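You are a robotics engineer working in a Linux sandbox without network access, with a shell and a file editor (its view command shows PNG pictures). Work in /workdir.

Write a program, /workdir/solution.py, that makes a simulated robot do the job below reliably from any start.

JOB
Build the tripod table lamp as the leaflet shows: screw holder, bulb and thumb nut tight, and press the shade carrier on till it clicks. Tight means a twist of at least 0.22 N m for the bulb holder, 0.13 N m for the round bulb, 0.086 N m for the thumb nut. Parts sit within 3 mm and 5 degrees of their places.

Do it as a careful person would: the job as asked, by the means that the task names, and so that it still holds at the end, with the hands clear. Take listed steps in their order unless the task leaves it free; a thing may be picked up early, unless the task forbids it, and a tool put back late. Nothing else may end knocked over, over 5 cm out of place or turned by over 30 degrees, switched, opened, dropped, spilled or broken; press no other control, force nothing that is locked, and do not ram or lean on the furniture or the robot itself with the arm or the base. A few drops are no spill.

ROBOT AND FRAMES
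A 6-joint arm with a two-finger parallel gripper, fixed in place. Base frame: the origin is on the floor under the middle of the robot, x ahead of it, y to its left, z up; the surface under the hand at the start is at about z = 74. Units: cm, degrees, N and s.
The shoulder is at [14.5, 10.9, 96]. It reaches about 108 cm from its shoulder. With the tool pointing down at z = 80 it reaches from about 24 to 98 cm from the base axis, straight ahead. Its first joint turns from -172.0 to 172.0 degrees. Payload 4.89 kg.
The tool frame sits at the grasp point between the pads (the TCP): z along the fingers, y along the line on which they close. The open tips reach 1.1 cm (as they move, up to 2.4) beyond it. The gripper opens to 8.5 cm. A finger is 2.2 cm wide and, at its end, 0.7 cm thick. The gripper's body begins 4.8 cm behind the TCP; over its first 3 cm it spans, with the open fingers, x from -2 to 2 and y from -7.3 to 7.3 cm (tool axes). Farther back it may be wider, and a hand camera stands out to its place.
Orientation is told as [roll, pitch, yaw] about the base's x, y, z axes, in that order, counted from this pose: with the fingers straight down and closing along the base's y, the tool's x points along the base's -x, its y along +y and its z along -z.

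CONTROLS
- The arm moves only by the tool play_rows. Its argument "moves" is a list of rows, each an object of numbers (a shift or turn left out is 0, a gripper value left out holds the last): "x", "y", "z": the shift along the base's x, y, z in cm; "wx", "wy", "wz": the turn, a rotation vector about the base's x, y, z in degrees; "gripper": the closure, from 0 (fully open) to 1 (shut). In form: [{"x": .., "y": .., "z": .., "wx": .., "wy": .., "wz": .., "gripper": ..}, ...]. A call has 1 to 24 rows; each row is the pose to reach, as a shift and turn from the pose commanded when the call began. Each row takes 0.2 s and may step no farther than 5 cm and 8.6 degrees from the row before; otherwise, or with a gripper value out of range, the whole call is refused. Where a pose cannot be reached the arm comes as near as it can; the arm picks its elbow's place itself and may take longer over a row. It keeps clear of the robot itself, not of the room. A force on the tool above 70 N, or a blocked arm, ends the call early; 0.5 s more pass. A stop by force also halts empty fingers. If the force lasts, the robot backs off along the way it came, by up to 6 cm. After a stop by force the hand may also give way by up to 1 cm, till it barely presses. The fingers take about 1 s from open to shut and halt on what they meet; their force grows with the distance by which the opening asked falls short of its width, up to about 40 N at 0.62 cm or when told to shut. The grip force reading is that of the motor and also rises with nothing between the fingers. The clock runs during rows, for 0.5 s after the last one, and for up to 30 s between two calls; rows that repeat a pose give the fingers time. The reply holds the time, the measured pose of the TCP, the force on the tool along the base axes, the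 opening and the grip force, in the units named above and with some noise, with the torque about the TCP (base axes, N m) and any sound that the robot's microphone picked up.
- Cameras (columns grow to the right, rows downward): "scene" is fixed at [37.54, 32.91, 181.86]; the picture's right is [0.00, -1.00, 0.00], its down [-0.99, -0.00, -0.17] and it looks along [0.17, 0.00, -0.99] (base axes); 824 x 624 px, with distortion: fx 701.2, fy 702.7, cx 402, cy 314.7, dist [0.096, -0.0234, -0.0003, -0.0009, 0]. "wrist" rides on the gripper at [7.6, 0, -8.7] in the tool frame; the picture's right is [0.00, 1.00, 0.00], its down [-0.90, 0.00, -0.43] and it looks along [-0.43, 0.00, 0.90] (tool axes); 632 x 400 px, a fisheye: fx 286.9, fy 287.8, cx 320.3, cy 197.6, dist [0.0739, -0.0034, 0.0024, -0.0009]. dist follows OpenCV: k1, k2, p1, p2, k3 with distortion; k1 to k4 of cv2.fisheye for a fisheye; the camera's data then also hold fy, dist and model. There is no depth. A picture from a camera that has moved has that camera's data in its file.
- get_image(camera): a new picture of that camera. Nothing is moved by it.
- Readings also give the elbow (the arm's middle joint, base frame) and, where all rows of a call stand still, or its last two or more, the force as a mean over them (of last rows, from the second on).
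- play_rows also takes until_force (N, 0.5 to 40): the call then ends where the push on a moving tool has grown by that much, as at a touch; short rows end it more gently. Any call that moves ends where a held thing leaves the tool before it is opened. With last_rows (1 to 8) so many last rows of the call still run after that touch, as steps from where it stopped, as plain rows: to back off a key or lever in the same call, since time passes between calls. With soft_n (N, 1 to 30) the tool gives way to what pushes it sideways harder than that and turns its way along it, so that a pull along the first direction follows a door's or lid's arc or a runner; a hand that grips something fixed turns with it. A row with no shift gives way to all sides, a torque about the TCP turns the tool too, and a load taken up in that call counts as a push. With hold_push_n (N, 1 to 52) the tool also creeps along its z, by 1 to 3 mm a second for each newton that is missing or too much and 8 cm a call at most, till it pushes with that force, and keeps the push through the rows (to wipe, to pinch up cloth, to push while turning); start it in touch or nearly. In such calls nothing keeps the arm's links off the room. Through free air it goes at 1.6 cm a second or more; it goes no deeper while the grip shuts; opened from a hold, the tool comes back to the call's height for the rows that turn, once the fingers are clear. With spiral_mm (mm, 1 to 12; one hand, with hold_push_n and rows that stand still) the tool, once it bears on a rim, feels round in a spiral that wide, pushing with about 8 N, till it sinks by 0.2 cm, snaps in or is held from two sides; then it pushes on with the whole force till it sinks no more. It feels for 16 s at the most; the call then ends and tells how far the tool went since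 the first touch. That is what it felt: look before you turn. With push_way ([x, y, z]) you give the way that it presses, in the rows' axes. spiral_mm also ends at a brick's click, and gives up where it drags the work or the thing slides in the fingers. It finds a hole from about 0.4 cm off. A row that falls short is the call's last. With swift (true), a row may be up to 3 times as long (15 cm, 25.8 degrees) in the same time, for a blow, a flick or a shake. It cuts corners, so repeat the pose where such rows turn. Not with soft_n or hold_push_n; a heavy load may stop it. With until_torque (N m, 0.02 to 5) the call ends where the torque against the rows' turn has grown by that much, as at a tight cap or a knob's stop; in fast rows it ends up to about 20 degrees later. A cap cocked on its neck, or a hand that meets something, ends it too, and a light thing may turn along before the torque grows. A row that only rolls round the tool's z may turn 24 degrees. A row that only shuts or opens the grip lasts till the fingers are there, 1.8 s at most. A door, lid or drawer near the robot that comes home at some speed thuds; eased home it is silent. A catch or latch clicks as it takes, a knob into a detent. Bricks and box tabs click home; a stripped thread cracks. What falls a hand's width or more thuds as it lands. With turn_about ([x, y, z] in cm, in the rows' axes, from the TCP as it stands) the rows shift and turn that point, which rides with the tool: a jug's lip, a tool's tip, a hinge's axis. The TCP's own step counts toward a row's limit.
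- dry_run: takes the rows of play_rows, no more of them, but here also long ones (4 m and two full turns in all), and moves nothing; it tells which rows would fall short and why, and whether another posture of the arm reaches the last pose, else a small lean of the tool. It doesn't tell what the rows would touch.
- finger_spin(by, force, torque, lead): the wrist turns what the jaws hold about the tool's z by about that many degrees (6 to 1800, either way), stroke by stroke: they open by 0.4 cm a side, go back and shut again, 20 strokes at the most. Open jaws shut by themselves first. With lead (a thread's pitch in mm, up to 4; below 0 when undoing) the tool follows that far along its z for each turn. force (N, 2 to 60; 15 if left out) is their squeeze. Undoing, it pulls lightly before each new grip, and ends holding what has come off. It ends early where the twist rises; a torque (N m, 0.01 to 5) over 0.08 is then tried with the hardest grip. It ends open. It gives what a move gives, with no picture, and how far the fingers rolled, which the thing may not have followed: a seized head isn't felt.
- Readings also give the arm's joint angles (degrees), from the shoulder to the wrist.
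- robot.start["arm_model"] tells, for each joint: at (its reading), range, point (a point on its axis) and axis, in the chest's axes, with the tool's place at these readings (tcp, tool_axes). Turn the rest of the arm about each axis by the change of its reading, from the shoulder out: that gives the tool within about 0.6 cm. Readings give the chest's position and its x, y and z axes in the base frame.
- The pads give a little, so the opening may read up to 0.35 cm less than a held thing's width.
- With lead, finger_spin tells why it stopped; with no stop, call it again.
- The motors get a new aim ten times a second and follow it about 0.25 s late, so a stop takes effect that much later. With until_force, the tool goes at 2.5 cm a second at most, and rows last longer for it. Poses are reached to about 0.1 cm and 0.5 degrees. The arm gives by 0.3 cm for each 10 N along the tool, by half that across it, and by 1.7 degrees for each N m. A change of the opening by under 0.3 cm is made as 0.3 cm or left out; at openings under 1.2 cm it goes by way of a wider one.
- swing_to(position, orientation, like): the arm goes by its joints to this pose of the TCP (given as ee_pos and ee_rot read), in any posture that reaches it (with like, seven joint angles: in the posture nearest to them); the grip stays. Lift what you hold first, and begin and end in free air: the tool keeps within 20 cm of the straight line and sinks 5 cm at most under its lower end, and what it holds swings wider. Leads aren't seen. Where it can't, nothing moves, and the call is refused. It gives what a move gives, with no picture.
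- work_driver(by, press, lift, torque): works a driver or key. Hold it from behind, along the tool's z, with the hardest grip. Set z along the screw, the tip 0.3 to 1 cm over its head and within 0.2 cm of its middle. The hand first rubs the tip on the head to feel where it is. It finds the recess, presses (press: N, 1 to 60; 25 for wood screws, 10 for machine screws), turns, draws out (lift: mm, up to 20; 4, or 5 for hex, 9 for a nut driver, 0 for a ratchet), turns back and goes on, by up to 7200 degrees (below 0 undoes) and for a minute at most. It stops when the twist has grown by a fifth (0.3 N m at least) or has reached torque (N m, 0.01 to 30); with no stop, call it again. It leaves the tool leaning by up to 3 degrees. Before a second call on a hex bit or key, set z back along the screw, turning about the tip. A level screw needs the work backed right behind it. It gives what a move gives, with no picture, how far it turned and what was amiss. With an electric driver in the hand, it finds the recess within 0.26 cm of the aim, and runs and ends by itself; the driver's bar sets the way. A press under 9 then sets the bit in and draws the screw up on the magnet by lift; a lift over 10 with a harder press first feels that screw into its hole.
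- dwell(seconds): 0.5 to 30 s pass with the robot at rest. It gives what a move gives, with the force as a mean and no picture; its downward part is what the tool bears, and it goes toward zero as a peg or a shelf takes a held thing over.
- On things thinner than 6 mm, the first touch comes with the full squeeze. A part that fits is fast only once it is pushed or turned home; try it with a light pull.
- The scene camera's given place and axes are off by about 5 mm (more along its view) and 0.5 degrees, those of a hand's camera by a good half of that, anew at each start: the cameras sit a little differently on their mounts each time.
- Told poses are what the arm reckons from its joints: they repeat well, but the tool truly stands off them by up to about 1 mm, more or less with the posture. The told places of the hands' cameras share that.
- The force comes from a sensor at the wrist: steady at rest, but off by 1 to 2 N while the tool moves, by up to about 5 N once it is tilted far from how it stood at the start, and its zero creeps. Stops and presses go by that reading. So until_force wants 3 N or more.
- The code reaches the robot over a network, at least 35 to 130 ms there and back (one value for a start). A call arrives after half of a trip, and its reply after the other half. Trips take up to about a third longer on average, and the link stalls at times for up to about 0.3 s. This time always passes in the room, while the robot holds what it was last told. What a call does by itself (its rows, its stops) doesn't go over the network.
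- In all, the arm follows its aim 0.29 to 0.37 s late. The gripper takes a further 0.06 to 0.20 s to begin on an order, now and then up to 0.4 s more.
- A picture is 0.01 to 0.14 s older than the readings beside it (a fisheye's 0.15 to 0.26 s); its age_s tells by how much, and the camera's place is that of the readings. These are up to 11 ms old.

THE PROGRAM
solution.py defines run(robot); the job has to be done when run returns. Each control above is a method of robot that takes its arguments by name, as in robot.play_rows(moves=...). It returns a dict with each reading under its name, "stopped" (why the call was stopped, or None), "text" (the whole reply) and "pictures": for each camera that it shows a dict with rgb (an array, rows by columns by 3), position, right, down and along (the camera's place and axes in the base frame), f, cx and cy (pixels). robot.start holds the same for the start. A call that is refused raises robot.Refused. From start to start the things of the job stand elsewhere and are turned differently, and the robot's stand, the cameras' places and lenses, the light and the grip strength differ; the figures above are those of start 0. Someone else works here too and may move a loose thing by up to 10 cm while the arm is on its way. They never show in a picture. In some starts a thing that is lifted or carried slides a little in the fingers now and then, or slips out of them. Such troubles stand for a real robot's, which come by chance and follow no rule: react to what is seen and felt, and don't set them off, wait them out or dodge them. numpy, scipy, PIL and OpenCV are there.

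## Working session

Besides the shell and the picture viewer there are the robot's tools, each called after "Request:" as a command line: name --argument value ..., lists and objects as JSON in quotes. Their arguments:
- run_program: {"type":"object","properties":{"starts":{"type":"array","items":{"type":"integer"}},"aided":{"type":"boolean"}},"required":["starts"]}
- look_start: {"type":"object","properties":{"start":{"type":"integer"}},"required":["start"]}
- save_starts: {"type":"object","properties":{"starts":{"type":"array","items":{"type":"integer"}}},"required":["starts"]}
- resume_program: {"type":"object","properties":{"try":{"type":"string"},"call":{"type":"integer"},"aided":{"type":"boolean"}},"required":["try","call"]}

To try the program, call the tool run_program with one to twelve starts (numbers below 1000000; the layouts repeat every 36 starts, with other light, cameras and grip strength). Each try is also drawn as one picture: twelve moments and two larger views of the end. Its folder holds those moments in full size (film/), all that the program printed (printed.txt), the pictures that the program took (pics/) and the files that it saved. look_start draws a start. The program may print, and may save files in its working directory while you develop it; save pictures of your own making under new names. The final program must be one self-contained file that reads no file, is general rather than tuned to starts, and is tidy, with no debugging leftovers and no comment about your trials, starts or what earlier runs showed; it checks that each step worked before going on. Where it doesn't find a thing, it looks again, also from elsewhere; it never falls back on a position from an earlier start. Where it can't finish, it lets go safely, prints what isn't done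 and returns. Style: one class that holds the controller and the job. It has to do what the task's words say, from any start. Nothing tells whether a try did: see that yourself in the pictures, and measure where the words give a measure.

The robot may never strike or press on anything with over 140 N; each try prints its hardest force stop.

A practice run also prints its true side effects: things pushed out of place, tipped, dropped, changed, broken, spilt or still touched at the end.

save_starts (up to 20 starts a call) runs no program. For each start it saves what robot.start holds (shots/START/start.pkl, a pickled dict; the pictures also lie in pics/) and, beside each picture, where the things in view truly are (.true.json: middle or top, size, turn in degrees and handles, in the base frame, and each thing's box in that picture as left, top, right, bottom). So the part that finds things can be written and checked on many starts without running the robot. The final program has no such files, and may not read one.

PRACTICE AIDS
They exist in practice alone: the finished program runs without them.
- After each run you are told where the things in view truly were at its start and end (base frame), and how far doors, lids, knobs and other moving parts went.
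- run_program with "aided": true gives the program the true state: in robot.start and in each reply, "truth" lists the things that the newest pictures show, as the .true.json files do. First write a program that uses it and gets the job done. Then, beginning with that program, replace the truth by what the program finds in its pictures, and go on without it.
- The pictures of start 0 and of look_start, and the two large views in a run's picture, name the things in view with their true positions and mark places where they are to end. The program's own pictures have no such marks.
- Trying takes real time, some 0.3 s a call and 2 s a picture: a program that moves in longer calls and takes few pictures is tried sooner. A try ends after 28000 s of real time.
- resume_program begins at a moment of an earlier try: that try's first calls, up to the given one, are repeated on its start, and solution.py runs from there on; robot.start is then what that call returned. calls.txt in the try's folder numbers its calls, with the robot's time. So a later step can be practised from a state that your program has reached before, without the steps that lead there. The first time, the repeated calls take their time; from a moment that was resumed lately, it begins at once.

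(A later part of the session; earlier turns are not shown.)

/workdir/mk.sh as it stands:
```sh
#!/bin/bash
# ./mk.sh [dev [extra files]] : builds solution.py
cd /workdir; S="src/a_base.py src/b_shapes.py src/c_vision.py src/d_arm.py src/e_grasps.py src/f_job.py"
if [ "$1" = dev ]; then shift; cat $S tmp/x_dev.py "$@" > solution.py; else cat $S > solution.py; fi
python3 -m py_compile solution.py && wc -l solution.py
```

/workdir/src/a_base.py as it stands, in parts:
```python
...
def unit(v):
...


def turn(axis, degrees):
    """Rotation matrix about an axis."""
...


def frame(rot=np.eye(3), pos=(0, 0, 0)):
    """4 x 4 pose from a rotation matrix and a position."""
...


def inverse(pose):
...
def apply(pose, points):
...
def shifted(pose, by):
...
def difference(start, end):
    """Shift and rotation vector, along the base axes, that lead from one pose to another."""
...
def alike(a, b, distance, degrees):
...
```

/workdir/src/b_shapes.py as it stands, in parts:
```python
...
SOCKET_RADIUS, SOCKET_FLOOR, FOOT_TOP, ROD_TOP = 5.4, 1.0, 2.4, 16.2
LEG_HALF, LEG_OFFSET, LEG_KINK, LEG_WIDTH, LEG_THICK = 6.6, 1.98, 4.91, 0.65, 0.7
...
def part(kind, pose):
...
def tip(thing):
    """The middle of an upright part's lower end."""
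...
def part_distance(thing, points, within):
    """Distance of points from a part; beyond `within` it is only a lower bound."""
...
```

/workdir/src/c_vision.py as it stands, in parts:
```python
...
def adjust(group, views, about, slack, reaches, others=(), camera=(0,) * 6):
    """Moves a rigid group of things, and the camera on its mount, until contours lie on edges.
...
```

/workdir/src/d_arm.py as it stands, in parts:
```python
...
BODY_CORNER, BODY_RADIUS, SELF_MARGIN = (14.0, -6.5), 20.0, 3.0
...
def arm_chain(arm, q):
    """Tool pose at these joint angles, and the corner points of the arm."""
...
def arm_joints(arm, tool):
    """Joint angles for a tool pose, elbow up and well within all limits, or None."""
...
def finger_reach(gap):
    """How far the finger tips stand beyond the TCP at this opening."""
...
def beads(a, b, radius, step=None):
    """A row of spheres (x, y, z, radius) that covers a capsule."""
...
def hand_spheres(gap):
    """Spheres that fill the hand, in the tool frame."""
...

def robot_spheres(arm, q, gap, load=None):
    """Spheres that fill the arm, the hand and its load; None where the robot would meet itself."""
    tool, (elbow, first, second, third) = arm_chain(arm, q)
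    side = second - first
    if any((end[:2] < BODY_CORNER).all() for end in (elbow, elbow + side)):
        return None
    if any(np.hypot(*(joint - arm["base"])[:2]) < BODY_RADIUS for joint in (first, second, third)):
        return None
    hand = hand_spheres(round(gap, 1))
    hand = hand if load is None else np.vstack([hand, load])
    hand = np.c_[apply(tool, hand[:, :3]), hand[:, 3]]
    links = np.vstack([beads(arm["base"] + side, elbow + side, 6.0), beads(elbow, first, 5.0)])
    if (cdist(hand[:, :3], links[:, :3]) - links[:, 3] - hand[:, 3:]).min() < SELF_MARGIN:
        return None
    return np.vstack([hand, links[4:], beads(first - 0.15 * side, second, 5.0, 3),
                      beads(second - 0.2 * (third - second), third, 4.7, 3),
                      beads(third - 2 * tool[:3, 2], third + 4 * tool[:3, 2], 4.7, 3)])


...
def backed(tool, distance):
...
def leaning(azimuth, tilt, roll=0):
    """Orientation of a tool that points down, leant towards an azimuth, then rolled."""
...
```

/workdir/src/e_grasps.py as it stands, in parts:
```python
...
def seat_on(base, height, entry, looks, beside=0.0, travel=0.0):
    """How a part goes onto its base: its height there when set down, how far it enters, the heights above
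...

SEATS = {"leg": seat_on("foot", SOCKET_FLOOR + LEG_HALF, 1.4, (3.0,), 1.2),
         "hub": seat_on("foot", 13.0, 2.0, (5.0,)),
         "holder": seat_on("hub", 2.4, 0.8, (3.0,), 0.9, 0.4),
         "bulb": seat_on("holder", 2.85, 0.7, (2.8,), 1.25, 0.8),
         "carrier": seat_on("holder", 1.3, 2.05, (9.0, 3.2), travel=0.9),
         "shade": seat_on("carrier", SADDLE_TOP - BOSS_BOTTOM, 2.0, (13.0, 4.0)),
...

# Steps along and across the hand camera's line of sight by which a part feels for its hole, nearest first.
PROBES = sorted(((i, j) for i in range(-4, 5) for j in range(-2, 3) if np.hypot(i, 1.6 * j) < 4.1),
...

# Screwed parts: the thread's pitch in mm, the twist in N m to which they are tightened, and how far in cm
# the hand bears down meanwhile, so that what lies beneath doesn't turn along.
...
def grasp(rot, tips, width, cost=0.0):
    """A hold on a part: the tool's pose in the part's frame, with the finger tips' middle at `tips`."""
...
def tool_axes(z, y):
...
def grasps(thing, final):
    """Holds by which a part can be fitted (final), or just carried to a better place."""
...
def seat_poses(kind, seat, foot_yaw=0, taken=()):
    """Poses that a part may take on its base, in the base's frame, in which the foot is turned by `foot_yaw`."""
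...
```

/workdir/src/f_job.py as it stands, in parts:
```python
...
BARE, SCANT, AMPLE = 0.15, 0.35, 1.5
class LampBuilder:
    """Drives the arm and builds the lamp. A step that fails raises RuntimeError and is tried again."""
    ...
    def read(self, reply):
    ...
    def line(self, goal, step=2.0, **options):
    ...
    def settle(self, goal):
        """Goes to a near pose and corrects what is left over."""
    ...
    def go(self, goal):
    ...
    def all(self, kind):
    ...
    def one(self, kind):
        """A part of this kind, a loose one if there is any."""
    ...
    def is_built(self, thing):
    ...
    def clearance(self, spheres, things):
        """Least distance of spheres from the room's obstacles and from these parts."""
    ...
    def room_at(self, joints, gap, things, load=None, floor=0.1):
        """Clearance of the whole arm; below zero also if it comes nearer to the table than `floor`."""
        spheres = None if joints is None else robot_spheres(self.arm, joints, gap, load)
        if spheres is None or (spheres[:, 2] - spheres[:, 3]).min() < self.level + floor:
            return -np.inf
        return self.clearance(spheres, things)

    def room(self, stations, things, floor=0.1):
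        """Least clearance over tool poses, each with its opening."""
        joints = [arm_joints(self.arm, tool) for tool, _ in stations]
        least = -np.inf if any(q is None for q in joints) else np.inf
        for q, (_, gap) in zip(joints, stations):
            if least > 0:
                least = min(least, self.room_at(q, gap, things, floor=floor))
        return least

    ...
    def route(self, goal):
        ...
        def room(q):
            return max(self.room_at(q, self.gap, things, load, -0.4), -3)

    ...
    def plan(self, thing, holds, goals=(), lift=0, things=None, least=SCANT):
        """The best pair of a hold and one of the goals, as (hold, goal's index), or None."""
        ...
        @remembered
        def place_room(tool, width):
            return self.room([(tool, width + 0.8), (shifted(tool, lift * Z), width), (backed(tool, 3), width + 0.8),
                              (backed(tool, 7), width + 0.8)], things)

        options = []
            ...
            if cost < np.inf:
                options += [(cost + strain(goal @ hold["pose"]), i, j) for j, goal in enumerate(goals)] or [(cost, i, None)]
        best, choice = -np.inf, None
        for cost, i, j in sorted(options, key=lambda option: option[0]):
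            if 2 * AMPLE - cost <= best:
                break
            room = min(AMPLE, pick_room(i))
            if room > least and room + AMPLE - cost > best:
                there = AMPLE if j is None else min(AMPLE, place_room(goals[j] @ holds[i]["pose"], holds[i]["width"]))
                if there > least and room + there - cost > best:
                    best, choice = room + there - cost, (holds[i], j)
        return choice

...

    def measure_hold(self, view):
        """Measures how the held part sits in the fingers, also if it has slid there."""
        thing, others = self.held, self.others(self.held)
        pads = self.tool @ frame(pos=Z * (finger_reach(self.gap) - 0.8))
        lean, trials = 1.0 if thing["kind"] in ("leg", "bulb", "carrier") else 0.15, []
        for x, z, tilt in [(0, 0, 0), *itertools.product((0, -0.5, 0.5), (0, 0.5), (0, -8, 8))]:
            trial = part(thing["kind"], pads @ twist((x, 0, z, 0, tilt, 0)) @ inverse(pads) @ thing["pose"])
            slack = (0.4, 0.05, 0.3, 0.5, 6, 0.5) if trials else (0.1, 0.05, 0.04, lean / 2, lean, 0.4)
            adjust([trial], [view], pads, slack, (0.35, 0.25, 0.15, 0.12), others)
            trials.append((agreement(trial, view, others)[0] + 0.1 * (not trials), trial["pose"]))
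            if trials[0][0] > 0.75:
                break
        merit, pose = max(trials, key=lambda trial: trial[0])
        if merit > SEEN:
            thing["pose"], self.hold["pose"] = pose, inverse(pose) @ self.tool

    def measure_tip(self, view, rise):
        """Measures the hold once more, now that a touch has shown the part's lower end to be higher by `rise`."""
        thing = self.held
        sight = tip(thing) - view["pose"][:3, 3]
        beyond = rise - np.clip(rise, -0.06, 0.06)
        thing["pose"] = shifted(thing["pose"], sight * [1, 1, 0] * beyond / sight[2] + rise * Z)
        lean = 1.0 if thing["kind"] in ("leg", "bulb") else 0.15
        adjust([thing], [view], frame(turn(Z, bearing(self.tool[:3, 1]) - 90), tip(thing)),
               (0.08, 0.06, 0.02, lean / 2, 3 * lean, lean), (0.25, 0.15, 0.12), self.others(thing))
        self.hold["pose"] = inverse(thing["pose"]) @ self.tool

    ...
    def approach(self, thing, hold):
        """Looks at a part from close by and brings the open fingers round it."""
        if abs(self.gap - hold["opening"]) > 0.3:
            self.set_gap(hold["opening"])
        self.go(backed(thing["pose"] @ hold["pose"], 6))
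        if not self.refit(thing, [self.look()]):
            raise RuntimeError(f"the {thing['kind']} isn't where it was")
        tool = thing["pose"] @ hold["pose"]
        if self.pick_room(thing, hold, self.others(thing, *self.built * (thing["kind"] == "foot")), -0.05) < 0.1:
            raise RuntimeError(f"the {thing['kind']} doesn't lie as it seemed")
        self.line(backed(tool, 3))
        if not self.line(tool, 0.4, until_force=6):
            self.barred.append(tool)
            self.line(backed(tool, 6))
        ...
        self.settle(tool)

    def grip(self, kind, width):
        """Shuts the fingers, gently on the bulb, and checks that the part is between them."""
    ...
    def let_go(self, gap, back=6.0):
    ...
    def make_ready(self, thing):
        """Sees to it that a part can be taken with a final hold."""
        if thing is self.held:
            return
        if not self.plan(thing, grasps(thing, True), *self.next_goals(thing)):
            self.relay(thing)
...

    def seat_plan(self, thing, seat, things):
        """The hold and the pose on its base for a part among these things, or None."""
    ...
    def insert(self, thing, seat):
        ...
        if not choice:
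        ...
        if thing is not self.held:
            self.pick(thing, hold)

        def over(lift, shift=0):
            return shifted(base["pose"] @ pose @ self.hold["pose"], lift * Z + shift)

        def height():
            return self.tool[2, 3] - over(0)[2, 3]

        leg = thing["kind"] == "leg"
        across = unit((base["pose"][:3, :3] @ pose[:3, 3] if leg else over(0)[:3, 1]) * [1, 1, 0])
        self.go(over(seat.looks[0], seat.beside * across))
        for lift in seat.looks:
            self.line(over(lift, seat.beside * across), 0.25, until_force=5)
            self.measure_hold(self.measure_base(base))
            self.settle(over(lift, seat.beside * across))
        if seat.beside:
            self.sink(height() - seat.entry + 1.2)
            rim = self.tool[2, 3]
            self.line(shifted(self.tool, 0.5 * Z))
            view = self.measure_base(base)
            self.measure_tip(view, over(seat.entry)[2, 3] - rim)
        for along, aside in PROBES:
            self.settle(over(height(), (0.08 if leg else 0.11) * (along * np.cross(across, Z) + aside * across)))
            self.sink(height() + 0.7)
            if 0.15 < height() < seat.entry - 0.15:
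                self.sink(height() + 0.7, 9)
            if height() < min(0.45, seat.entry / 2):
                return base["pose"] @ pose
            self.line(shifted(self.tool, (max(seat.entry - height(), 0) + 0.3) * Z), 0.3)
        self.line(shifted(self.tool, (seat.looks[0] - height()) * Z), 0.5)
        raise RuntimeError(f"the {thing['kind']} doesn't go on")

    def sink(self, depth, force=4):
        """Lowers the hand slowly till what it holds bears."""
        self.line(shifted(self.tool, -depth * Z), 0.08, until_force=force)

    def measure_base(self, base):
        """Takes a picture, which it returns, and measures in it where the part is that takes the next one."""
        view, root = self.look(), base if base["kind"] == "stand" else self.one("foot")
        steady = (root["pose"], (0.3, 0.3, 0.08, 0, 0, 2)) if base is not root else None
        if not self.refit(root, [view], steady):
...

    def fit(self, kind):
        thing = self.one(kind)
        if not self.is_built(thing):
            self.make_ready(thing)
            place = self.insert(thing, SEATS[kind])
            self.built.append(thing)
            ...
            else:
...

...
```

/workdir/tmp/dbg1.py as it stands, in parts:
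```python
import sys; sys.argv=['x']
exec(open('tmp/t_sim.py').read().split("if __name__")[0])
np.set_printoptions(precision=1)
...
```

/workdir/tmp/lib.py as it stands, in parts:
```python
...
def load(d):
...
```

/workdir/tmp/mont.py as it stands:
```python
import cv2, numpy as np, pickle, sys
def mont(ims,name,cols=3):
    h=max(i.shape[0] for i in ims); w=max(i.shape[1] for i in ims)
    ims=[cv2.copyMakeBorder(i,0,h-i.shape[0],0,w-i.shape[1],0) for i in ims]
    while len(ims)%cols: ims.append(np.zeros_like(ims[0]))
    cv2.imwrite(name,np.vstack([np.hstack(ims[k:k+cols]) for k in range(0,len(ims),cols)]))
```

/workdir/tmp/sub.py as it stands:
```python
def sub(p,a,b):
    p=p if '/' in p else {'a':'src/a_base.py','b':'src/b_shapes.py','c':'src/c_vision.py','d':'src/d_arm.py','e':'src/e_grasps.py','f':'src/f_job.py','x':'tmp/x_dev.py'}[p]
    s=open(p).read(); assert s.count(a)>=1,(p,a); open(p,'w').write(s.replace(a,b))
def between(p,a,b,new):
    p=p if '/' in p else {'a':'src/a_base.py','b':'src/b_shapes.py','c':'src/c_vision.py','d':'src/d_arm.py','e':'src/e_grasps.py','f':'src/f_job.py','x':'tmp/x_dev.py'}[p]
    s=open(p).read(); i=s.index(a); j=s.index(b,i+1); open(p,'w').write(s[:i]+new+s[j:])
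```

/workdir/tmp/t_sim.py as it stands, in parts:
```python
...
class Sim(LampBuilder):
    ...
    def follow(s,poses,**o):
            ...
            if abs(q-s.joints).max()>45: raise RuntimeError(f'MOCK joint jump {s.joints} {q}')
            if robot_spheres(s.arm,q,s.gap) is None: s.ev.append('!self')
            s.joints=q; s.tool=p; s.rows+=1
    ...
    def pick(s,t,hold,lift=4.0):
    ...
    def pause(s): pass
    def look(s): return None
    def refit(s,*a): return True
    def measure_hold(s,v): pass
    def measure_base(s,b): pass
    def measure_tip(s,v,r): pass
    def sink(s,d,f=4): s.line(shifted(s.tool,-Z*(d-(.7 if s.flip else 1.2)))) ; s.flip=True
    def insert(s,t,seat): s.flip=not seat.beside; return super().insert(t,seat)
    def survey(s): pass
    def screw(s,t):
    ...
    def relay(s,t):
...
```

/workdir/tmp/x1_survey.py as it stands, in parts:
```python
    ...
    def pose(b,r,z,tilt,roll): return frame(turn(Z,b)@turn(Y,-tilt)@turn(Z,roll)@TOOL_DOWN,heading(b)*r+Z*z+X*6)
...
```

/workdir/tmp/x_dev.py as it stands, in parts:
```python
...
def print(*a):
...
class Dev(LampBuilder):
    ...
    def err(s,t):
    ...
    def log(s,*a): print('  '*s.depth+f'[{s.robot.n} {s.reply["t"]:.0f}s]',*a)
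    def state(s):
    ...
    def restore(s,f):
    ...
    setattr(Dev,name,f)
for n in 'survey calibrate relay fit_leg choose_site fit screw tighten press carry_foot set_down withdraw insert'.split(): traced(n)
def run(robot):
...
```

```bash
cd /workdir
python3 - <<'E'
exec(open('tmp/sub.py').read())
sub('e','''SEATS = {"leg": seat_on("foot", SOCKET_FLOOR + LEG_HALF, 1.4, (3.0,), 1.2),''','''SEATS = {"leg": seat_on("foot", SOCKET_FLOOR + LEG_HALF, 1.4, (3.0,), 1.2),''')
between('e','# Steps along and across','# Screwed parts','''# Shifts in cm along and across the hand camera's line of sight by which a part feels for its hole, in turn.
PROBES = sorted(((0.11 * i, 0.11 * j) for i in range(-3, 4) for j in range(-2, 3) if np.hypot(i, 1.5 * j) < 3.4),
                key=lambda step: np.hypot(step[0], 1.5 * step[1]))
LEG_PROBES = [(along, across) for along in (-0.5, -1.1, 0.1) for across in (0, -0.14, 0.14)]
LEG_TILT = 16

''')
s=open('src/e_grasps.py').read()
s=s.rstrip('\n')+'''


def front_edge(pose, hold):
    """Frame on an upright leg's lower end, at the edge that is farther from the hand: x ahead, z up the leg."""
    ahead, up = pose[:3, 1] * np.sign(hold["pose"][1, 2]), pose[:3, 2] * np.sign(pose[2, 2])
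    return frame(np.column_stack([ahead, np.cross(up, ahead), up]), tip(part("leg", pose)) + LEG_THICK * ahead)


def above(kind, place, hold, lift):
    """Tool pose that holds a part over its place; an upright leg is tilted about its front edge."""
    tool = place @ hold["pose"]
    if kind == "leg" and abs(place[2, 2]) > 0.9:
        edge = front_edge(place, hold)
        tool = edge @ frame(turn(Y, LEG_TILT)) @ inverse(edge) @ tool
    return shifted(tool, lift * Z)


def standing_leg_grasps(leg):
    """Holds from above on the two faces of a leg that stands in its socket."""
    upright = turn(Y, 90 - 90 * np.sign(leg["pose"][2, 2]))
    return [dict(grasp(upright @ leaning(azimuth, 0), upright @ [-0.8, 0, 2.9], 2 * LEG_THICK), opening=3.8) for azimuth in (0, 180)]


'''
open('src/e_grasps.py','w').write(s)
sub('f','''        def place_room(tool, width):
            return self.room([(tool, width + 0.8), (shifted(tool, lift * Z), width), (backed(tool, 3), width + 0.8),
                              (backed(tool, 7), width + 0.8)], things)
''','''        def place_room(tool, over, width):
            return self.room([(tool, width + 0.8), (over, width), (backed(tool, 3), width + 0.8),
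                              (backed(tool, 7), width + 0.8)], things)
''')
sub('f','''                there = AMPLE if j is None else min(AMPLE, place_room(goals[j] @ holds[i]["pose"], holds[i]["width"]))
''','''                there = AMPLE if j is None else min(AMPLE, place_room(
                    goals[j] @ holds[i]["pose"], above(thing["kind"], goals[j], holds[i], lift), holds[i]["width"]))
''')
sub('f','''        if not self.refit(thing, [self.look()]):
            raise RuntimeError(f"the {thing['kind']} isn't where it was")
        tool = thing["pose"] @ hold["pose"]
''','''        if not self.refit(self.one("foot") if self.is_built(thing) else thing, [self.look()]):
            raise RuntimeError(f"the {thing['kind']} isn't where it was")
        tool = thing["pose"] @ hold["pose"]
''')
between('f','''            self.pick(thing, hold)

        def over(lift, shift=0):''','    def measure_base','''            self.pick(thing, hold)
        if not (self.plant if thing["kind"] == "leg" else self.lower)(base, pose, seat):
            self.line(shifted(self.tool, (seat.looks[0] - seat.entry) * Z), 0.5)
            thing["worn"] = True
            raise RuntimeError(f"the {thing['kind']} doesn't go on")
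        return base["pose"] @ pose

    def lower(self, base, pose, seat):
        """Lowers a round part onto its base, feeling for the hole; False if it stays on the rim."""
        def over(lift, shift=0):
            return shifted(base["pose"] @ pose @ self.hold["pose"], lift * Z + shift)

        def height():
            return self.tool[2, 3] - over(0)[2, 3]

        across = unit(over(0)[:3, 1] * [1, 1, 0])
        self.go(over(seat.looks[0], seat.beside * across))
        for lift in seat.looks:
            self.line(over(lift, seat.beside * across), 0.25, until_force=5)
            self.measure_hold(self.measure_base(base))
            self.settle(over(lift, seat.beside * across))
        if seat.beside:
            self.feel((seat.entry - 1.2 - height()) * Z)
            rim = self.tool[2, 3]
            self.line(shifted(self.tool, 0.5 * Z))
            view = self.measure_base(base)
            self.measure_tip(view, over(seat.entry)[2, 3] - rim)
        for along, aside in PROBES:
            self.settle(over(height(), along * np.cross(across, Z) + aside * across))
            self.feel(-(height() + 0.7) * Z)
            if 0.15 < height() < seat.entry - 0.15:
                self.feel(-(height() + 0.7) * Z, 9)
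            if height() < min(0.45, seat.entry / 2):
                return True
            self.line(shifted(self.tool, (max(seat.entry - height(), 0) + 0.3) * Z), 0.3)
        return False

    def plant(self, foot, pose, seat):
        """Dips a tilted leg's front edge into its socket, slides it to the far wall and stands the leg up there."""
        def over(lift, along, aside):
            place = foot["pose"] @ pose
            return shifted(above("leg", place, self.hold, seat.entry + lift), along * ahead + aside * outward)

        def height():
            return self.tool[2, 3] - over(0, 0, 0)[2, 3]

        ahead = front_edge(foot["pose"] @ pose, self.hold)[:3, 0]
        outward = unit(foot["pose"][:3, :3] @ pose[:3, 3] * [1, 1, 0])
        self.go(over(seat.looks[0], 0, seat.beside))
        self.measure_hold(self.measure_base(foot))
        self.settle(over(seat.looks[0] - 1, 0, seat.beside))
        self.feel(-seat.looks[0] * Z)
        rim = height()
        self.line(shifted(self.tool, 0.4 * Z))
        for along, aside in LEG_PROBES:
            self.settle(over(rim + 0.4, along, aside))
            self.feel(-1.2 * Z)
            if height() < rim - 0.14:
                self.line(shifted(self.tool, 0.08 * Z))
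                if self.feel(1.3 * (ahead - np.tan(np.radians(LEG_TILT)) * Z), 3):
                    self.stand_up(foot["pose"] @ pose)
                    self.feel(-1.6 * Z, 8)
                    if tip(self.held)[2] < foot["pose"][2, 3] + FOOT_TOP + rim - 0.8 * seat.entry:
                        return True
                    self.line(shifted(self.tool, 1.8 * Z), 0.3)
            self.line(shifted(self.tool, max(rim + 0.4 - height(), 0) * Z), 0.3)
        return False

    def stand_up(self, place):
        """Turns the leg upright about its front edge. If the socket was felt far from where it was seen, the leg
        has pivoted between the pads by that much."""
        leg, goal = self.held, front_edge(place, self.hold)
        off = (goal[:3, 3] - front_edge(leg["pose"], self.hold)[:3, 3]) @ goal[:3, 0] - 0.1
        pads = self.pads()
        sweep = np.cross(pads[:3, 1], tip(leg) - pads[:3, 3]) @ goal[:3, 0]
        pivot = np.degrees((off - np.clip(off, -0.15, 0.15)) / sweep)
        leg["pose"] = pads @ frame(turn(Y, pivot)) @ inverse(pads) @ leg["pose"]
        self.hold["pose"] = inverse(leg["pose"]) @ self.tool
        shift = front_edge(leg["pose"], self.hold)[:3, 3] - goal[:3, 3] + 0.04 * goal[:3, 0]
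        self.line(shifted(place @ self.hold["pose"], shift), 0.3)

    def feel(self, way, force=4):
        """Moves the hand slowly till it bears on something, as a second touch confirms; False if it met nothing."""
        goal, idle, last = shifted(self.tool, way), np.array(self.reply["wrist_force"]), None
        while not self.line(goal, 0.08, until_force=force):
            if (idle - self.reply["wrist_force"]) @ unit(way) > 0.6 * force or last is not None and alike(last, self.tool, 0.1, 2):
                return True
            last = self.tool
        return (idle - self.reply["wrist_force"]) @ unit(way) > 0.6 * force

''')
sub('f','''    def measure_hold(self, view):
        """Measures how the held part sits in the fingers, also if it has slid there."""
        thing, others = self.held, self.others(self.held)
        pads = self.tool @ frame(pos=Z * (finger_reach(self.gap) - 0.8))
''','''    def pads(self):
        """The frame between the pads about which a held part can pivot."""
        return self.tool @ frame(pos=Z * (finger_reach(self.gap) - 0.8))

    def measure_hold(self, view):
        """Measures how the held part sits in the fingers, also if it has slid there."""
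        thing, others, pads = self.held, self.others(self.held), self.pads()
''')
sub('f','''        lean = 1.0 if thing["kind"] in ("leg", "bulb") else 0.15
        adjust([thing], [view], frame(turn''','''        lean = 1.0 if thing["kind"] == "bulb" else 0.15
        adjust([thing], [view], frame(turn''')
sub('f','''    def fit(self, kind):
        thing = self.one(kind)
        if not self.is_built(thing):
            self.make_ready(thing)
''','''    def straighten(self, leg):
        """Pinches a standing leg's faces, which sets it upright in its socket, and pushes it home."""
        choice = self.plan(leg, standing_leg_grasps(leg), least=BARE)
        if not choice:
            raise RuntimeError("there is no room to straighten a leg")
        self.approach(leg, choice[0])
        self.grip("leg", choice[0]["width"])
        self.feel(-1.2 * Z, 7)
        self.let_go(2.6, 7)

    def fit(self, kind):
        thing = self.one(kind)
        if not self.is_built(thing):
            self.make_ready(thing)
            for leg in self.all("leg") if kind == "hub" and thing is not self.held else ():
                self.straighten(leg)
''')
sub('f','''        """Sees to it that a part can be taken with a final hold."""
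        if thing is self.held:
            return
''','''        """Sees to it that a part can be taken with a final hold. One that didn't go on is taken anew."""
        if thing.pop("worn", False) and thing is self.held:
            self.relay(thing)
        if thing is self.held:
            return
''')
between('x','    def sink(s','    def measure_tip','''    def feel(s,way,force=4):
        a=s.tool; n=s.robot.n; r=super().feel(way,force); s.log('sink %.2f of %.2f'%((s.tool[:3,3]-a[:3,3])@unit(way),np.linalg.norm(way)),r,'z %.2f'%tip(s.held or part('',s.tool))[2],'calls',s.robot.n-n,'F',s.reply['wrist_force']); return r
    def stand_up(s,place):
        h=s.hold['pose']; g=front_edge(place,s.hold); o=(inverse(g)@front_edge(s.held['pose'],s.hold))[:3,3]; super().stand_up(place); s.log('stand_up edge',o,'pivot %.1f'%difference(inverse(h),inverse(s.hold['pose']))[4],'F',s.reply['wrist_force'])
''')
sub('x',"withdraw insert'","withdraw insert straighten'")
between('tmp/t_sim.py','    def sink(s','    def survey','''    def feel(s,way,f=4):
        k=s.touches.pop(0) if s.touches else .5; s.line(shifted(s.tool,unit(way)*(k if k>0 else np.linalg.norm(way)+k))); return True
    touches=[]
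    def insert(s,t,seat): s.touches=[2,.65,.5,1.1] if t['kind']=='leg' else [-1.2,-.7] if seat.beside else [-.7]; return super().insert(t,seat)
''')
E
V=1 python3 tmp/t_sim.py 0 2>&1 | tail -30
```

```text
Traceback (most recent call last):
  File "/workdir/tmp/t_sim.py", line 51, in attempt
    try: step(); return True
         ~~~~^^
  File "src/f_job.py", line 702, in fit_leg
    self.move_foot(lambda pose: self.seat_plan(leg, SEATS["leg"], loose + self.lamp_at(pose)),
    ~~~~~~~~~~~~~~^^^^^^^^^^^^^^^^^^^^^^^^^^^^^^^^^^^^^^^^^^^^^^^^^^^^^^^^^^^^^^^^^^^^^^^^^^^^
  File "src/f_job.py", line 629, in move_foot
    self.carry_foot(*self.foot_move(suits, yaws))
                     ~~~~~~~~~~~~~~^^^^^^^^^^^^^
  File "src/f_job.py", line 651, in foot_move
    raise RuntimeError("there is no good place for the lamp")
RuntimeError: there is no good place for the lamp
  pick leg [69.1 -4.2 74.7] tilt 34 room 1.14 [-23.2  39.4 119.8 187.4  70.2 147.6]
  pick foot [66.2 32.5 82.1] tilt 0 room 0.35 [ 17.   31.   85.  116.   90.   -6.9]
  pick leg [66.9  6.8 74.7] tilt 34 room 2.55 [ -1.4  47.7  77.1  93.2 103.1 -20.3]
Not done: leg 3, placing the foot, hub, holder, bulb, carrier, shade, nut.
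0 FAIL 2 16s 285 rows foot 1/-20; ** there is no good place for the lamp; (14s)
```

```bash
cd /workdir && python3 tmp/lg.py 040 12 | tail -32 | cut -c1-170; python3 - <<'E'
exec(open('tmp/lib.py').read())
for f in ('e_grasps','f_job'): exec(compile(open(f'src/{f}.py').read(),f'src/{f}.py','exec'))
S=pickle.load(open('runs/040_start12/state.pkl','rb'))
s=LampBuilder.__new__(LampBuilder); s.arm=S['arm']; s.level=74; s.things=S['things']; s.field=S['charted'][0].astype(float); s.held=None
print(S['joints'],S['tool'][:3,3],S['gap'],S['held'],arm_joints(s.arm,S['tool']))
sp=robot_spheres(s.arm,S['joints'],S['gap']); print(sp is None)
t,(e,a,b,c)=arm_chain(s.arm,S['joints']); print(e,a,b,c,[np.hypot(*(j-s.arm['base'])[:2]) for j in (a,b,c)])
if sp is not None:
    print((sp[:,2]-sp[:,3]).min(), s.clearance(sp,[]),[(t['kind'],round(s.clearance(sp,[t]),2)) for t in s.things])
E
```

```text
Trouble: the leg doesnt go on.
[341 575s] survey
383 fit_leg
 383 insert leg
 387 refit foot [59] OK .88 moved [-.01 .07 -.04 . . .03] err [.03 -.03 -.01] tilt .0/0 yaw -.0
 387 hold leg 59 .47 -> .76 (99) in tool [.09 -.02 -.4 -.28 14.99 .25] err [.09 -.05 .04] tilt 13.8/164
 sinks z 76.46
 394 refit foot [60] OK .84 moved [-.02 -.01 .01 . . -.01] err [. -.04 -.] tilt .0/0 yaw -.0
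 394 tip rise -.07 60 .65 -> .66 (101) moved [-.04 -.01 -.07] err [-.03 -.13 -.04] tilt .2/178
 sinks(17) z 76.33 76.29 76.35 76.38 .. 76.36 76.05 74.97
 471 refit leg [61] OK .84 moved [.36 -.03 .01 -.17 .34 .49] err [.22 -.05 .] tilt .4/179
471 fit_leg
 471 insert leg
 471 pick leg [60. 57. 75.] cost .30 q [33. 50. 89. 166. 75. 153.]
Trouble: no free way for the arm.
[472 780s] survey
Trouble: too few places to look from.
[472 780s] survey
Trouble: too few places to look from.
[472 780s] survey
Trouble: too few places to look from.
[472 780s] survey
Trouble: too few places to look from.
[472 780s] survey
Trouble: too few places to look from.
[472 780s] survey
Trouble: too few places to look from.
472 withdraw
Trouble: no free way for the arm.
Not done: leg 2, leg 3, placing the foot, hub, holder, bulb, carrier, shade, nut.
real 383 s cpu 45 s mem 297 MB

[ 67.5  50.9  89.8 146.9 154.7  58.4] [40.19 60.37 83.24] 2.6 None None
True
[ 18.62226912  30.4828533  122.82502733] [28.12429707 53.42277804 92.48870072] [15.74518819 58.55037283 92.48870072] [19.55016311 67.73639489 93.568843  ] [np.float64(57.813574347483296), np.float64(59.345968218320806), np.float64(69.068599853274)]
```

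```bash
cd /workdir && python3 - <<'E'
exec(open('tmp/sub.py').read())
between('d','def robot_spheres','def straight','''def robot_spheres(arm, q, gap, load=None):
    """Spheres that fill the arm, the hand and its load, and how much nearer the robot may come to itself."""
    tool, (elbow, first, second, third) = arm_chain(arm, q)
    side = second - first
    hand = hand_spheres(round(gap, 1))
    hand = hand if load is None else np.vstack([hand, load])
    hand = np.c_[apply(tool, hand[:, :3]), hand[:, 3]]
    links = np.vstack([beads(arm["base"] + side, elbow + side, 6.0), beads(elbow, first, 5.0)])
    leeway = min((cdist(hand[:, :3], links[:, :3]) - links[:, 3] - hand[:, 3:]).min() - SELF_MARGIN,
                 *((end[:2] - BODY_CORNER).max() for end in (elbow, elbow + side)),
                 *(np.hypot(*(joint - arm["base"])[:2]) - BODY_RADIUS for joint in (first, second, third)))
    return np.vstack([hand, links[4:], beads(first - 0.15 * side, second, 5.0, 3),
                      beads(second - 0.2 * (third - second), third, 4.7, 3),
                      beads(third - 2 * tool[:3, 2], third + 4 * tool[:3, 2], 4.7, 3)]), leeway


''')
between('f','''        spheres = None if joints is None''','    def room(self','''        if joints is None:
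            return -np.inf
        spheres, leeway = robot_spheres(self.arm, joints, gap, load)
        leeway = min(leeway, (spheres[:, 2] - spheres[:, 3]).min() - self.level - floor)
        return min(leeway if leeway < 0 else np.inf, self.clearance(spheres, things))

''')
sub('f','"""Clearance of the whole arm; below zero also if it comes nearer to the table than `floor`."""','"""Clearance of the whole arm; below zero also if it comes too near itself, or nearer to the table than `floor`."""')
sub('f','return max(self.room_at(q, self.gap, things, load, -0.4), -3)','return self.room_at(q, self.gap, things, load, -0.4)')
sub('tmp/t_sim.py','robot_spheres(s.arm,q,s.gap) is None','robot_spheres(s.arm,q,s.gap)[1]<0')
E
cat > tmp/t1.py <<'E'
exec(open('tmp/t_sim.py').read().split("if __name__")[0])
s=Sim(0); foot=s.one('foot'); leg=s.all('leg')[0]
P=seat_poses('leg',SEATS['leg'])
built=[part('leg',foot['pose']@P[2]),part('leg',foot['pose']@P[4])]
for h in grasps(leg,True):
  for g in P[:2]:
    pl=foot['pose']@g
    if tip(part('leg',pl))[2]>76 or (pl@h['pose'])[2,2]>0: continue
    out=[]
    for tool,gap in ((pl@h['pose'],2.1),(above('leg',pl,h,3),1.3),(above('leg',pl,h,1.4),1.3),(shifted(above('leg',pl,h,1.1),-.5*front_edge(pl,h)[:3,0]),1.3),(shifted(pl@h['pose'],3*Z),1.3)):
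        H=hand_spheres(gap); H=np.c_[apply(tool,H[:,:3]),H[:,3]]; out.append(['%.2f'%s.clearance(H,[t]) for t in [foot]+built])
    print(h['cost'],out)
E
python3 tmp/t1.py
```

```text
0 [['-2.66', '-2.66', '-2.66'], ['0.10', '1.25', '-0.86'], ['0.10', '0.88', '-1.07'], ['0.35', '0.49', '-0.84'], ['-1.30', '-1.30', '-1.30']]
0.15 [['-3.53', '-3.53', '-3.53'], ['0.63', '1.05', '-0.48'], ['0.22', '0.22', '-0.67'], ['-0.14', '-0.14', '-0.33'], ['-1.76', '-1.76', '-1.76']]
0.3 [['-3.51', '-3.51', '-3.51'], ['0.57', '0.57', '-0.01'], ['-0.32', '-0.32', '-0.32'], ['-0.73', '-0.73', '-0.73'], ['-2.85', '-2.85', '-2.85']]
0 [['-2.66', '-2.66', '-2.66'], ['0.10', '1.25', '-0.86'], ['0.10', '0.88', '-1.07'], ['0.35', '0.49', '-0.84'], ['-1.30', '-1.30', '-1.30']]
0.15 [['-3.53', '-3.53', '-3.53'], ['0.63', '1.05', '-0.48'], ['0.22', '0.22', '-0.67'], ['-0.14', '-0.14', '-0.33'], ['-1.76', '-1.76', '-1.76']]
0.3 [['-3.51', '-3.51', '-3.51'], ['0.57', '0.57', '-0.01'], ['-0.32', '-0.32', '-0.32'], ['-0.73', '-0.73', '-0.73'], ['-2.85', '-2.85', '-2.85']]
```

```bash
cd /workdir && cat > tmp/t1.py <<'E'
exec(open('tmp/t_sim.py').read().split("if __name__")[0])
s=Sim(0); s.field=None; foot=s.one('foot'); leg=s.all('leg')[0]
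P=seat_poses('leg',SEATS['leg'])
built=[part('leg',foot['pose']@P[2]),part('leg',foot['pose']@P[4])]
for LEG_TILT in (16,12,0,-12,-16):
 for h in grasps(leg,True)[:3]:
  for g in P[:2]:
    pl=foot['pose']@g
    if (pl@h['pose'])[2,2]>0: continue
    out=[]; a=front_edge(pl,h)[:3,0]*np.sign(LEG_TILT)
    for tool,gap in ((pl@h['pose'],2.1),(above('leg',pl,h,3),1.3),(shifted(above('leg',pl,h,1.1),-.5*a),1.3),(above('leg',pl,h,1.1),1.3)):
        H0=hand_spheres(gap); H=np.c_[apply(tool,H0[:,:3]),H0[:,3]]; out.append(' '.join(['%.2f'%s.clearance(H,[t]) for t in [foot]+built]+['T%.1f'%((H[:,2]-H[:,3]).min()-74)]))
    d=part_distance(built[1],H[:,:3],9)-H[:,3]
    print(LEG_TILT,h['cost'],'side',a@Y>0,out,H0[d.argmin()])
E
python3 tmp/t1.py
```

```text
16 0 side True ['1.31 3.00 -0.12 T4.6', '0.10 1.25 -0.86 T8.1', '0.35 2.16 -0.84 T6.2', '0.10 1.78 -0.96 T6.2'] [-0.8  3.6 -3.2  0.6]
16 0.15 side True ['1.54 3.00 0.25 T3.2', '0.63 1.91 -0.48 T7.5', '0.92 2.98 -0.33 T5.6', '0.63 2.59 -0.67 T5.6'] [-0.8  3.9 -3.8  0.6]
16 0.3 side True ['1.09 3.00 0.61 T1.7', '1.06 2.54 -0.01 T6.9', '1.37 3.00 0.09 T5.0', '1.06 3.00 -0.17 T5.0'] [-0.8  3.9 -3.8  0.6]
12 0 side True ['1.31 3.00 -0.12 T4.6', '0.41 1.75 -0.58 T8.0', '0.75 2.68 -0.55 T6.1', '0.41 2.28 -0.80 T6.1'] [-0.8  3.6 -3.2  0.6]
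12 0.15 side True ['1.54 3.00 0.25 T3.2', '0.95 2.39 -0.17 T7.4', '1.31 3.00 0.03 T5.5', '0.95 3.00 -0.35 T5.5'] [-0.8  3.9 -3.8  0.6]
12 0.3 side True ['1.09 3.00 0.61 T1.7', '1.37 2.99 0.24 T6.9', '1.74 3.00 0.42 T5.0', '1.37 3.00 0.08 T5.0'] [-0.8  3.9 -3.8  0.6]
0 0 side False ['1.31 3.00 -0.12 T4.6', '1.66 3.00 0.45 T7.8', '1.66 3.00 0.23 T5.9', '1.66 3.00 0.23 T5.9'] [-0.8  3.2 -2.6  0.6]
0 0.15 side False ['1.54 3.00 0.25 T3.2', '1.90 3.00 0.74 T6.2', '1.90 3.00 0.57 T4.3', '1.90 3.00 0.57 T4.3'] [-0.8  3.6 -3.2  0.6]
0 0.3 side False ['1.09 3.00 0.61 T1.7', '2.12 3.00 1.03 T4.7', '2.12 3.00 0.90 T2.8', '2.12 3.00 0.90 T2.8'] [-0.8  3.6 -3.2  0.6]
-12 0 side False ['1.31 3.00 -0.12 T4.6', '1.98 3.00 1.48 T4.8', '1.84 3.00 0.72 T2.9', '1.98 3.00 1.09 T2.9'] [-0.8  3.2 -2.6  0.6]
-12 0.15 side False ['1.54 3.00 0.25 T3.2', '2.14 3.00 1.54 T2.8', '2.03 3.00 0.98 T0.9', '2.14 3.00 1.32 T0.9'] [-0.8  3.2 -2.6  0.6]
-12 0.3 side False ['1.09 3.00 0.61 T1.7', '2.30 3.00 1.64 T1.4', '1.97 3.00 1.19 T-0.5', '1.97 3.00 1.49 T-0.5'] [-0.8  3.6 -3.2  0.6]
-16 0 side False ['1.31 3.00 -0.12 T4.6', '2.11 3.00 1.76 T3.6', '1.93 3.00 0.97 T1.7', '2.11 3.00 1.36 T1.7'] [-0.8  3.2 -2.6  0.6]
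-16 0.15 side False ['1.54 3.00 0.25 T3.2', '2.24 3.00 1.75 T1.7', '2.09 3.00 1.19 T-0.2', '2.24 3.00 1.52 T-0.2'] [-0.8  3.2 -2.6  0.6]
-16 0.3 side False ['1.09 3.00 0.61 T1.7', '2.38 3.00 1.81 T0.3', '1.74 3.00 1.35 T-1.6', '1.75 3.00 1.66 T-1.6'] [-0.8  3.6 -3.2  0.6]
```

```bash
cd /workdir && cat > tmp/t1.py <<'E'
exec(open('tmp/t_sim.py').read().split("if __name__")[0])
s=Sim(0); s.field=None; foot=s.one('foot'); leg=s.all('leg')[0]
P=seat_poses('leg',SEATS['leg'])
built=[part('leg',foot['pose']@P[2]),part('leg',foot['pose']@P[4])]
def G(slope,offset,depth=.5):
    up = Y * np.sign(leg["pose"][2, 1]); along = unit([LEG_OFFSET, 0, -LEG_KINK])
    z = np.cos(np.radians(slope)) * along - np.sin(np.radians(slope)) * up
    rot = tool_axes(z, np.cross(along, up) * -1); rot = rot if rot[:, 0] @ along > 0 else tool_axes(z, -rot[:, 1])
    return grasp(rot, along*offset - depth * up + 1.1 * rot[:, 0], 2 * LEG_WIDTH, 0)
def cl(tool,gap):
    H0=hand_spheres(gap); H=np.c_[apply(tool,H0[:,:3]),H0[:,3]]; return [s.clearance(H,[t]) for t in (foot,built[1])]+[(H[:,2]-H[:,3]).min()-74]
pl=foot['pose']@P[0]
for slope in (50,56,60,63):
  for off in (1,2,2.6,3.2):
    h=G(slope,off); e=front_edge(pl,h); sg=np.sign(e[:3,1]@(pl[:3,3]-foot['pose'][:3,3]))
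    o=[ '%5.2f %5.2f %4.1f'%tuple(cl(pl@h['pose'],2.1))]
    for t,l in ((14,0),(16,0),(14,5),(16,5),(16,9),(-12,0)):
        tool=shifted(e@frame(turn(X,-sg*l)@turn(Y,t))@inverse(e)@pl@h['pose'],1.1*Z); o.append('%5.2f %5.2f %4.1f'%tuple(cl(tool,1.3)))
    print(slope,off,' | '.join(o))
E
python3 tmp/t1.py
```

```text
50 1  1.31 -0.12  4.6 |  0.25 -0.94  6.2 |  0.10 -0.96  6.2 |  0.48 -0.48  6.3 |  0.20 -0.63  6.3 |  0.48 -0.22  6.4 |  1.98  1.09  2.9
50 2  1.31  0.08  3.7 |  0.34 -0.73  5.3 |  0.10 -0.87  5.3 |  0.78 -0.27  5.4 |  0.54 -0.45  5.4 |  0.82  0.10  5.5 |  2.13  1.12  2.0
50 2.6  0.75  0.13  3.2 |  0.10 -0.50  4.7 | -0.28 -0.66  4.7 |  0.61 -0.09  4.8 |  0.34 -0.22  4.9 |  1.03  0.18  4.9 |  1.59  1.15  1.4
50 3.2  0.20  0.31  2.6 |  0.11 -0.43  4.2 | -0.38 -0.55  4.2 |  0.58  0.09  4.3 |  0.25 -0.10  4.3 |  1.11  0.32  4.4 |  1.04  1.16  0.9
56 1  1.36  0.16  3.7 |  0.56 -0.57  6.0 |  0.41 -0.71  6.0 |  0.88 -0.10  6.2 |  0.62 -0.24  6.2 |  0.87  0.22  6.3 |  1.99  1.28  1.4
56 2  1.17  0.41  2.8 |  1.00 -0.31  5.1 |  0.71 -0.45  5.1 |  1.19  0.18  5.2 |  0.96  0.00  5.2 |  1.21  0.50  5.3 |  2.03  1.35  0.5
56 2.6  0.62  0.50  2.2 |  1.16 -0.15  4.5 |  0.68 -0.34  4.6 |  1.38  0.34  4.7 |  1.13  0.21  4.7 |  1.42  0.67  4.8 |  1.49  1.41 -0.1
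56 3.2  0.06  0.67  1.6 |  1.30  0.03  4.0 |  0.82 -0.09  4.0 |  1.57  0.54  4.1 |  1.24  0.40  4.1 |  1.62  0.80  4.2 |  0.94  1.43 -0.6
60 1  1.39  0.34  2.7 |  0.78 -0.37  5.9 |  0.61 -0.58  5.9 |  1.14  0.15  6.0 |  0.89  0.02  6.1 |  1.12  0.50  6.2 |  2.00  1.41  0.4
60 2  1.09  0.61  1.7 |  1.21 -0.04  5.0 |  1.06 -0.17  5.0 |  1.44  0.46  5.1 |  1.23  0.29  5.1 |  1.46  0.76  5.2 |  1.97  1.49 -0.5
60 2.6  0.53  0.72  1.2 |  1.47  0.13  4.4 |  1.26 -0.03  4.5 |  1.63  0.62  4.6 |  1.44  0.49  4.6 |  1.67  0.95  4.7 |  1.43  1.56 -1.0
60 3.2 -0.02  0.89  0.6 |  1.51  0.33  3.9 |  1.46  0.21  3.9 |  1.60  0.82  4.0 |  1.63  0.71  4.0 |  1.70  1.10  4.1 |  0.88  1.60 -1.6
63 1  1.41  0.48  1.9 |  0.94 -0.21  5.8 |  0.77 -0.41  5.8 |  1.32  0.33  6.0 |  1.07  0.20  6.0 |  1.30  0.69  6.1 |  2.00  1.50 -0.3
63 2  1.03  0.75  1.0 |  1.37  0.15  4.9 |  1.22  0.03  4.9 |  1.62  0.65  5.0 |  1.41  0.50  5.1 |  1.64  0.95  5.1 |  1.93  1.60 -1.2
63 2.6  0.48  0.89  0.4 |  1.63  0.34  4.4 |  1.44  0.19  4.4 |  1.81  0.82  4.5 |  1.62  0.69  4.5 |  1.84  1.14  4.6 |  1.39  1.66 -1.7
63 3.2 -0.08  1.06 -0.1 |  1.43  0.55  3.8 |  1.46  0.43  3.9 |  1.52  1.01  3.9 |  1.55  0.92  4.0 |  1.62  1.31  4.0 |  0.84  1.73 -2.3
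```

```bash
cd /workdir && python3 - <<'E'
exec(open('tmp/sub.py').read())
between('e','LEG_PROBES','# Screwed parts','''LEG_PROBES = ((-0.45, -0.3), (-1.05, -0.3), (0.15, -0.3), (-0.6, -0.7))
LEG_TILT = 21

''')
between('e','def front_edge','def standing_leg','''def leading_corner(pose, hold):
    """The corner of an upright leg's lower end that is farthest from the hand and the rod, and the two ways to it."""
    ahead, outward = pose[:3, 1] * np.sign(hold["pose"][1, 2]), pose[:3, 0] * np.sign(pose[2, 2])
    return tip(part("leg", pose)) + LEG_THICK * ahead + LEG_WIDTH * outward, ahead, outward


def above(kind, place, hold, lift):
    """Tool pose that holds a part over its place; an upright leg is tilted over its leading corner."""
    tool = place @ hold["pose"]
    if kind == "leg" and abs(place[2, 2]) > 0.9:
        corner, ahead, outward = leading_corner(place, hold)
        tool = frame(turn(np.cross(Z, ahead + outward), LEG_TILT), corner) @ shifted(tool, -corner)
    return shifted(tool, lift * Z)


''')
between('f','    def plant(','    def feel(','''    def plant(self, foot, pose, seat):
        """Dips a tilted leg's corner into its socket, slides it to the two far walls and stands the leg up there."""
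        def over(lift, along, aside):
            return shifted(above("leg", foot["pose"] @ pose, self.hold, seat.entry + lift), along * ahead + aside * outward)

        def height():
            return self.tool[2, 3] - over(0, 0, 0)[2, 3]

        _, ahead, outward = leading_corner(foot["pose"] @ pose, self.hold)
        self.go(over(seat.looks[0], 0, seat.beside))
        self.measure_hold(self.measure_base(foot))
        self.settle(over(seat.looks[0] - 1, 0, seat.beside))
        self.feel(-seat.looks[0] * Z)
        rim, seen = height(), self.hold["pose"]
        for probe in LEG_PROBES:
            self.line(shifted(self.tool, (rim + 0.4 - height()) * Z), 0.3)
            self.settle(over(rim + 0.4, *probe))
            self.feel(-1.2 * Z)
            if height() < rim - 0.1:
                self.line(shifted(self.tool, 0.05 * Z))
                if self.feel(0.9 * outward, 3) and self.feel(1.3 * ahead - 0.3 * Z, 3):
                    self.stand_up(foot["pose"] @ pose)
                    self.feel(-1.6 * Z, 8)
                    if tip(self.held)[2] < foot["pose"][2, 3] + FOOT_TOP + rim - 0.8 * seat.entry:
                        return True
                    self.line(shifted(self.tool, 1.8 * Z), 0.3)
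                    self.hold["pose"] = seen
        return False

    def stand_up(self, place):
        """Turns the leg upright about its leading corner. If the far wall was felt well off where it was seen,
        the leg has pivoted between the pads by that much."""
        leg, pads = self.held, self.pads()
        corner, ahead, outward = leading_corner(place, self.hold)
        off = (corner - leading_corner(leg["pose"], self.hold)[0]) @ ahead - 0.05
        sweep = np.cross(pads[:3, 1], tip(leg) - pads[:3, 3]) @ ahead
        pivot = np.degrees((off - np.clip(off, -0.15, 0.15)) / sweep)
        leg["pose"] = pads @ frame(turn(Y, pivot)) @ inverse(pads) @ leg["pose"]
        self.hold["pose"] = inverse(leg["pose"]) @ self.tool
        shift = leading_corner(leg["pose"], self.hold)[0] - corner + 0.04 * ahead
        self.line(shifted(place @ self.hold["pose"], shift), 0.3)

''')
between('x','    def stand_up','    def measure_tip','''    def stand_up(s,place):
        h=s.hold['pose']; c,a,b=leading_corner(place,s.hold); A=np.array([a,b,Z]); o=A@(leading_corner(s.held['pose'],s.hold)[0]-c); super().stand_up(place); s.log('stand_up corner',o,'pivot %.1f'%difference(inverse(h),inverse(s.hold['pose']))[4],'F',A@s.reply['wrist_force'])
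''')
sub('tmp/t_sim.py','[2,.65,.5,1.1]','[2,.65,.3,.45,1.1]')
E
cat > tmp/x5.py <<'E'
def MAIN(d):
    d.restore('/workdir/runs/040_start24/ck_122.pkl')
    legs=d.all('leg'); leg=max(legs,key=lambda l:bool(d.plan(l,grasps(l,True))))
    seat=SEATS['leg']; hold,pose=d.seat_plan(leg,seat,d.things); foot=d.one('foot')
    d.pick(leg,hold)
    for e,a in ((0,0),(0,.2),(0,-.2),(.14,0),(-.14,0),(0,0)):
        print('trial',e,a)
        _,ahead,outward=leading_corner(foot['pose']@pose,d.hold); A=np.array([ahead,outward,Z])
        off=frame(pos=foot['pose'][:3,:3].T@(e*ahead+a*outward))
        r=d.plant(foot,off@pose,seat); d.look(); print('  ->',r,'tip',A@(tip(leg)-tip(part('leg',foot['pose']@pose))),'F',A@d.reply['wrist_force'],d.err(leg),d.err(foot))
        d.line(shifted(d.tool,2.2*Z),.3); d.pause(); print('  idle',A@d.reply['wrist_force'])
E
./mk.sh dev tmp/x5.py; V=1 python3 tmp/t_sim.py 0 | tail
```

```text
1989 solution.py
  pick leg [69.1 -4.2 74.7] tilt 34 room 1.14 [-23.2  39.4 119.8 187.4  70.2 147.6]
  pick leg [66.9  6.8 74.7] tilt 40 room 3.00 [-15.5  41.  126.3 200.7  66.6 149. ]
  pick foot [66.2 32.5 82.1] tilt 0 room 0.35 [ 17.   31.   85.  116.   90.  -46.9]
  pick leg [68.3 17.4 74.7] tilt 30 room 2.62 [  6.4  49.   73.8  93.9  98.6 -15.1]
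  pick bulb [50.5  6.4 75.4] tilt 28 room 3.00 [-26.5  21.2 133.2 142.9  64.3  64.7]
  pick nut [61.4 61.6 75.2] tilt 12 room 1.33 [ 37.3  54.   70.3 135.4  85.4 -22.3]
  pick foot [66.2 32.5 82.1] tilt 0 room 0.35 [ 17.   31.   85.  116.   90.   -6.9]
Not done: hub, holder, bulb, carrier, shade, nut.
0 FAIL 3 7s 646 rows foot 0/-80; relay nut 5; foot 5/0; ** the fingers missed the legTraceback (most recent call last):
  File "/workdir/tmp/t_sim.py", line 51, in attempt
    try: step(); return True
         ~~~~^^
  File "src/f_job.py", line 727, in fit
    self.straighten(leg)
    ~~~~~~~~~~~~~~~^^^^^
  File "src/f_job.py", line 718, in straighten
    self.grip("leg", choice[0]["width"])
    ~~~~~~~~~^^^^^^^^^^^^^^^^^^^^^^^^^^^
  File "src/f_job.py", line 410, in grip
    raise RuntimeError(f"the fingers missed the {kind}")
RuntimeError: the fingers missed the leg
```

Request:
resume_program --try "040_start24" --call 122 --aided true

```text
start 24: the program ran to its end; ended at 548 s after 171 calls; force stops 0; side effects: tl leg2 is still touched; picture: runs/043_start24/film.png
truly, at the start (base frame, cm): lamp foot middle [49.1, 76.5, 82.1], turned -20.0 degrees; lamp leg middle [60.4, 65.8, 74.7], turned -32.0 degrees; lamp leg middle [68.6, 61.6, 74.7], turned -42.0 degrees; lamp leg middle [72.2, 54.3, 74.7], turned -42.0 degrees; lamp hub middle [37.8, 65.5, 75.0], turned 11.0 degrees; drum shade middle [30.0, 92.4, 79.3], turned -24.0 degrees; bulb holder middle [44.2, 48.7, 75.8], turned 78.0 degrees; round bulb middle [85.6, 65.6, 75.5], turned -31.0 degrees; shade carrier middle [22.1, 60.7, 75.8], turned 159.0 degrees; thumb nut middle [34.5, 55.2, 75.2], turned -31.0 degrees; block letter middle [67.5, 35.7, 77.4], turned -45.0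 degrees; bulb stand middle [64.0, 43.5, 75.0], turned -45.0 degrees; block letter middle [73.9, 42.1, 77.4], turned -45.0 degrees; block letter middle [73.2, 30.1, 77.4], turned -45.0 degrees; block letter middle [79.5, 36.4, 77.4], turned -45.0 degrees; block letter middle [78.8, 24.4, 77.4], turned -45.0 degrees
truly, at the end (base frame, cm): lamp foot middle [49.6, 68.3, 82.1], turned -23.0 degrees; lamp leg middle [60.4, 65.8, 74.7], turned -32.0 degrees; lamp leg middle [68.6, 61.6, 74.7], turned -42.0 degrees; lamp leg middle [53.0, 68.7, 83.8], turned -171.0 degrees; lamp hub middle [37.8, 65.5, 75.0], turned 11.0 degrees; drum shade middle [30.0, 92.4, 79.3], turned -24.0 degrees; bulb holder middle [44.2, 48.7, 75.8], turned 78.0 degrees; round bulb middle [85.6, 65.6, 75.5], turned -31.0 degrees; shade carrier middle [22.1, 60.7, 75.8], turned 159.0 degrees; lamp leaflet middle [68.2, 88.9, 87.3], turned -45.0 degrees; bulb stand middle [64.0, 43.5, 75.0], turned -45.0 degrees; block letter middle [73.9, 42.1, 77.4], turned -45.0 degrees; block letter middle [67.5, 35.7, 77.4], turned -45.0 degrees; block letter middle [79.5, 36.4, 77.4], turned -45.0 degrees; block letter middle [85.9, 42.8, 77.4], turned -45.0 degrees; block letter middle [73.2, 30.1, 77.4], turned -45.0 degrees
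real 108 s cpu 2 s mem 125 MB
```

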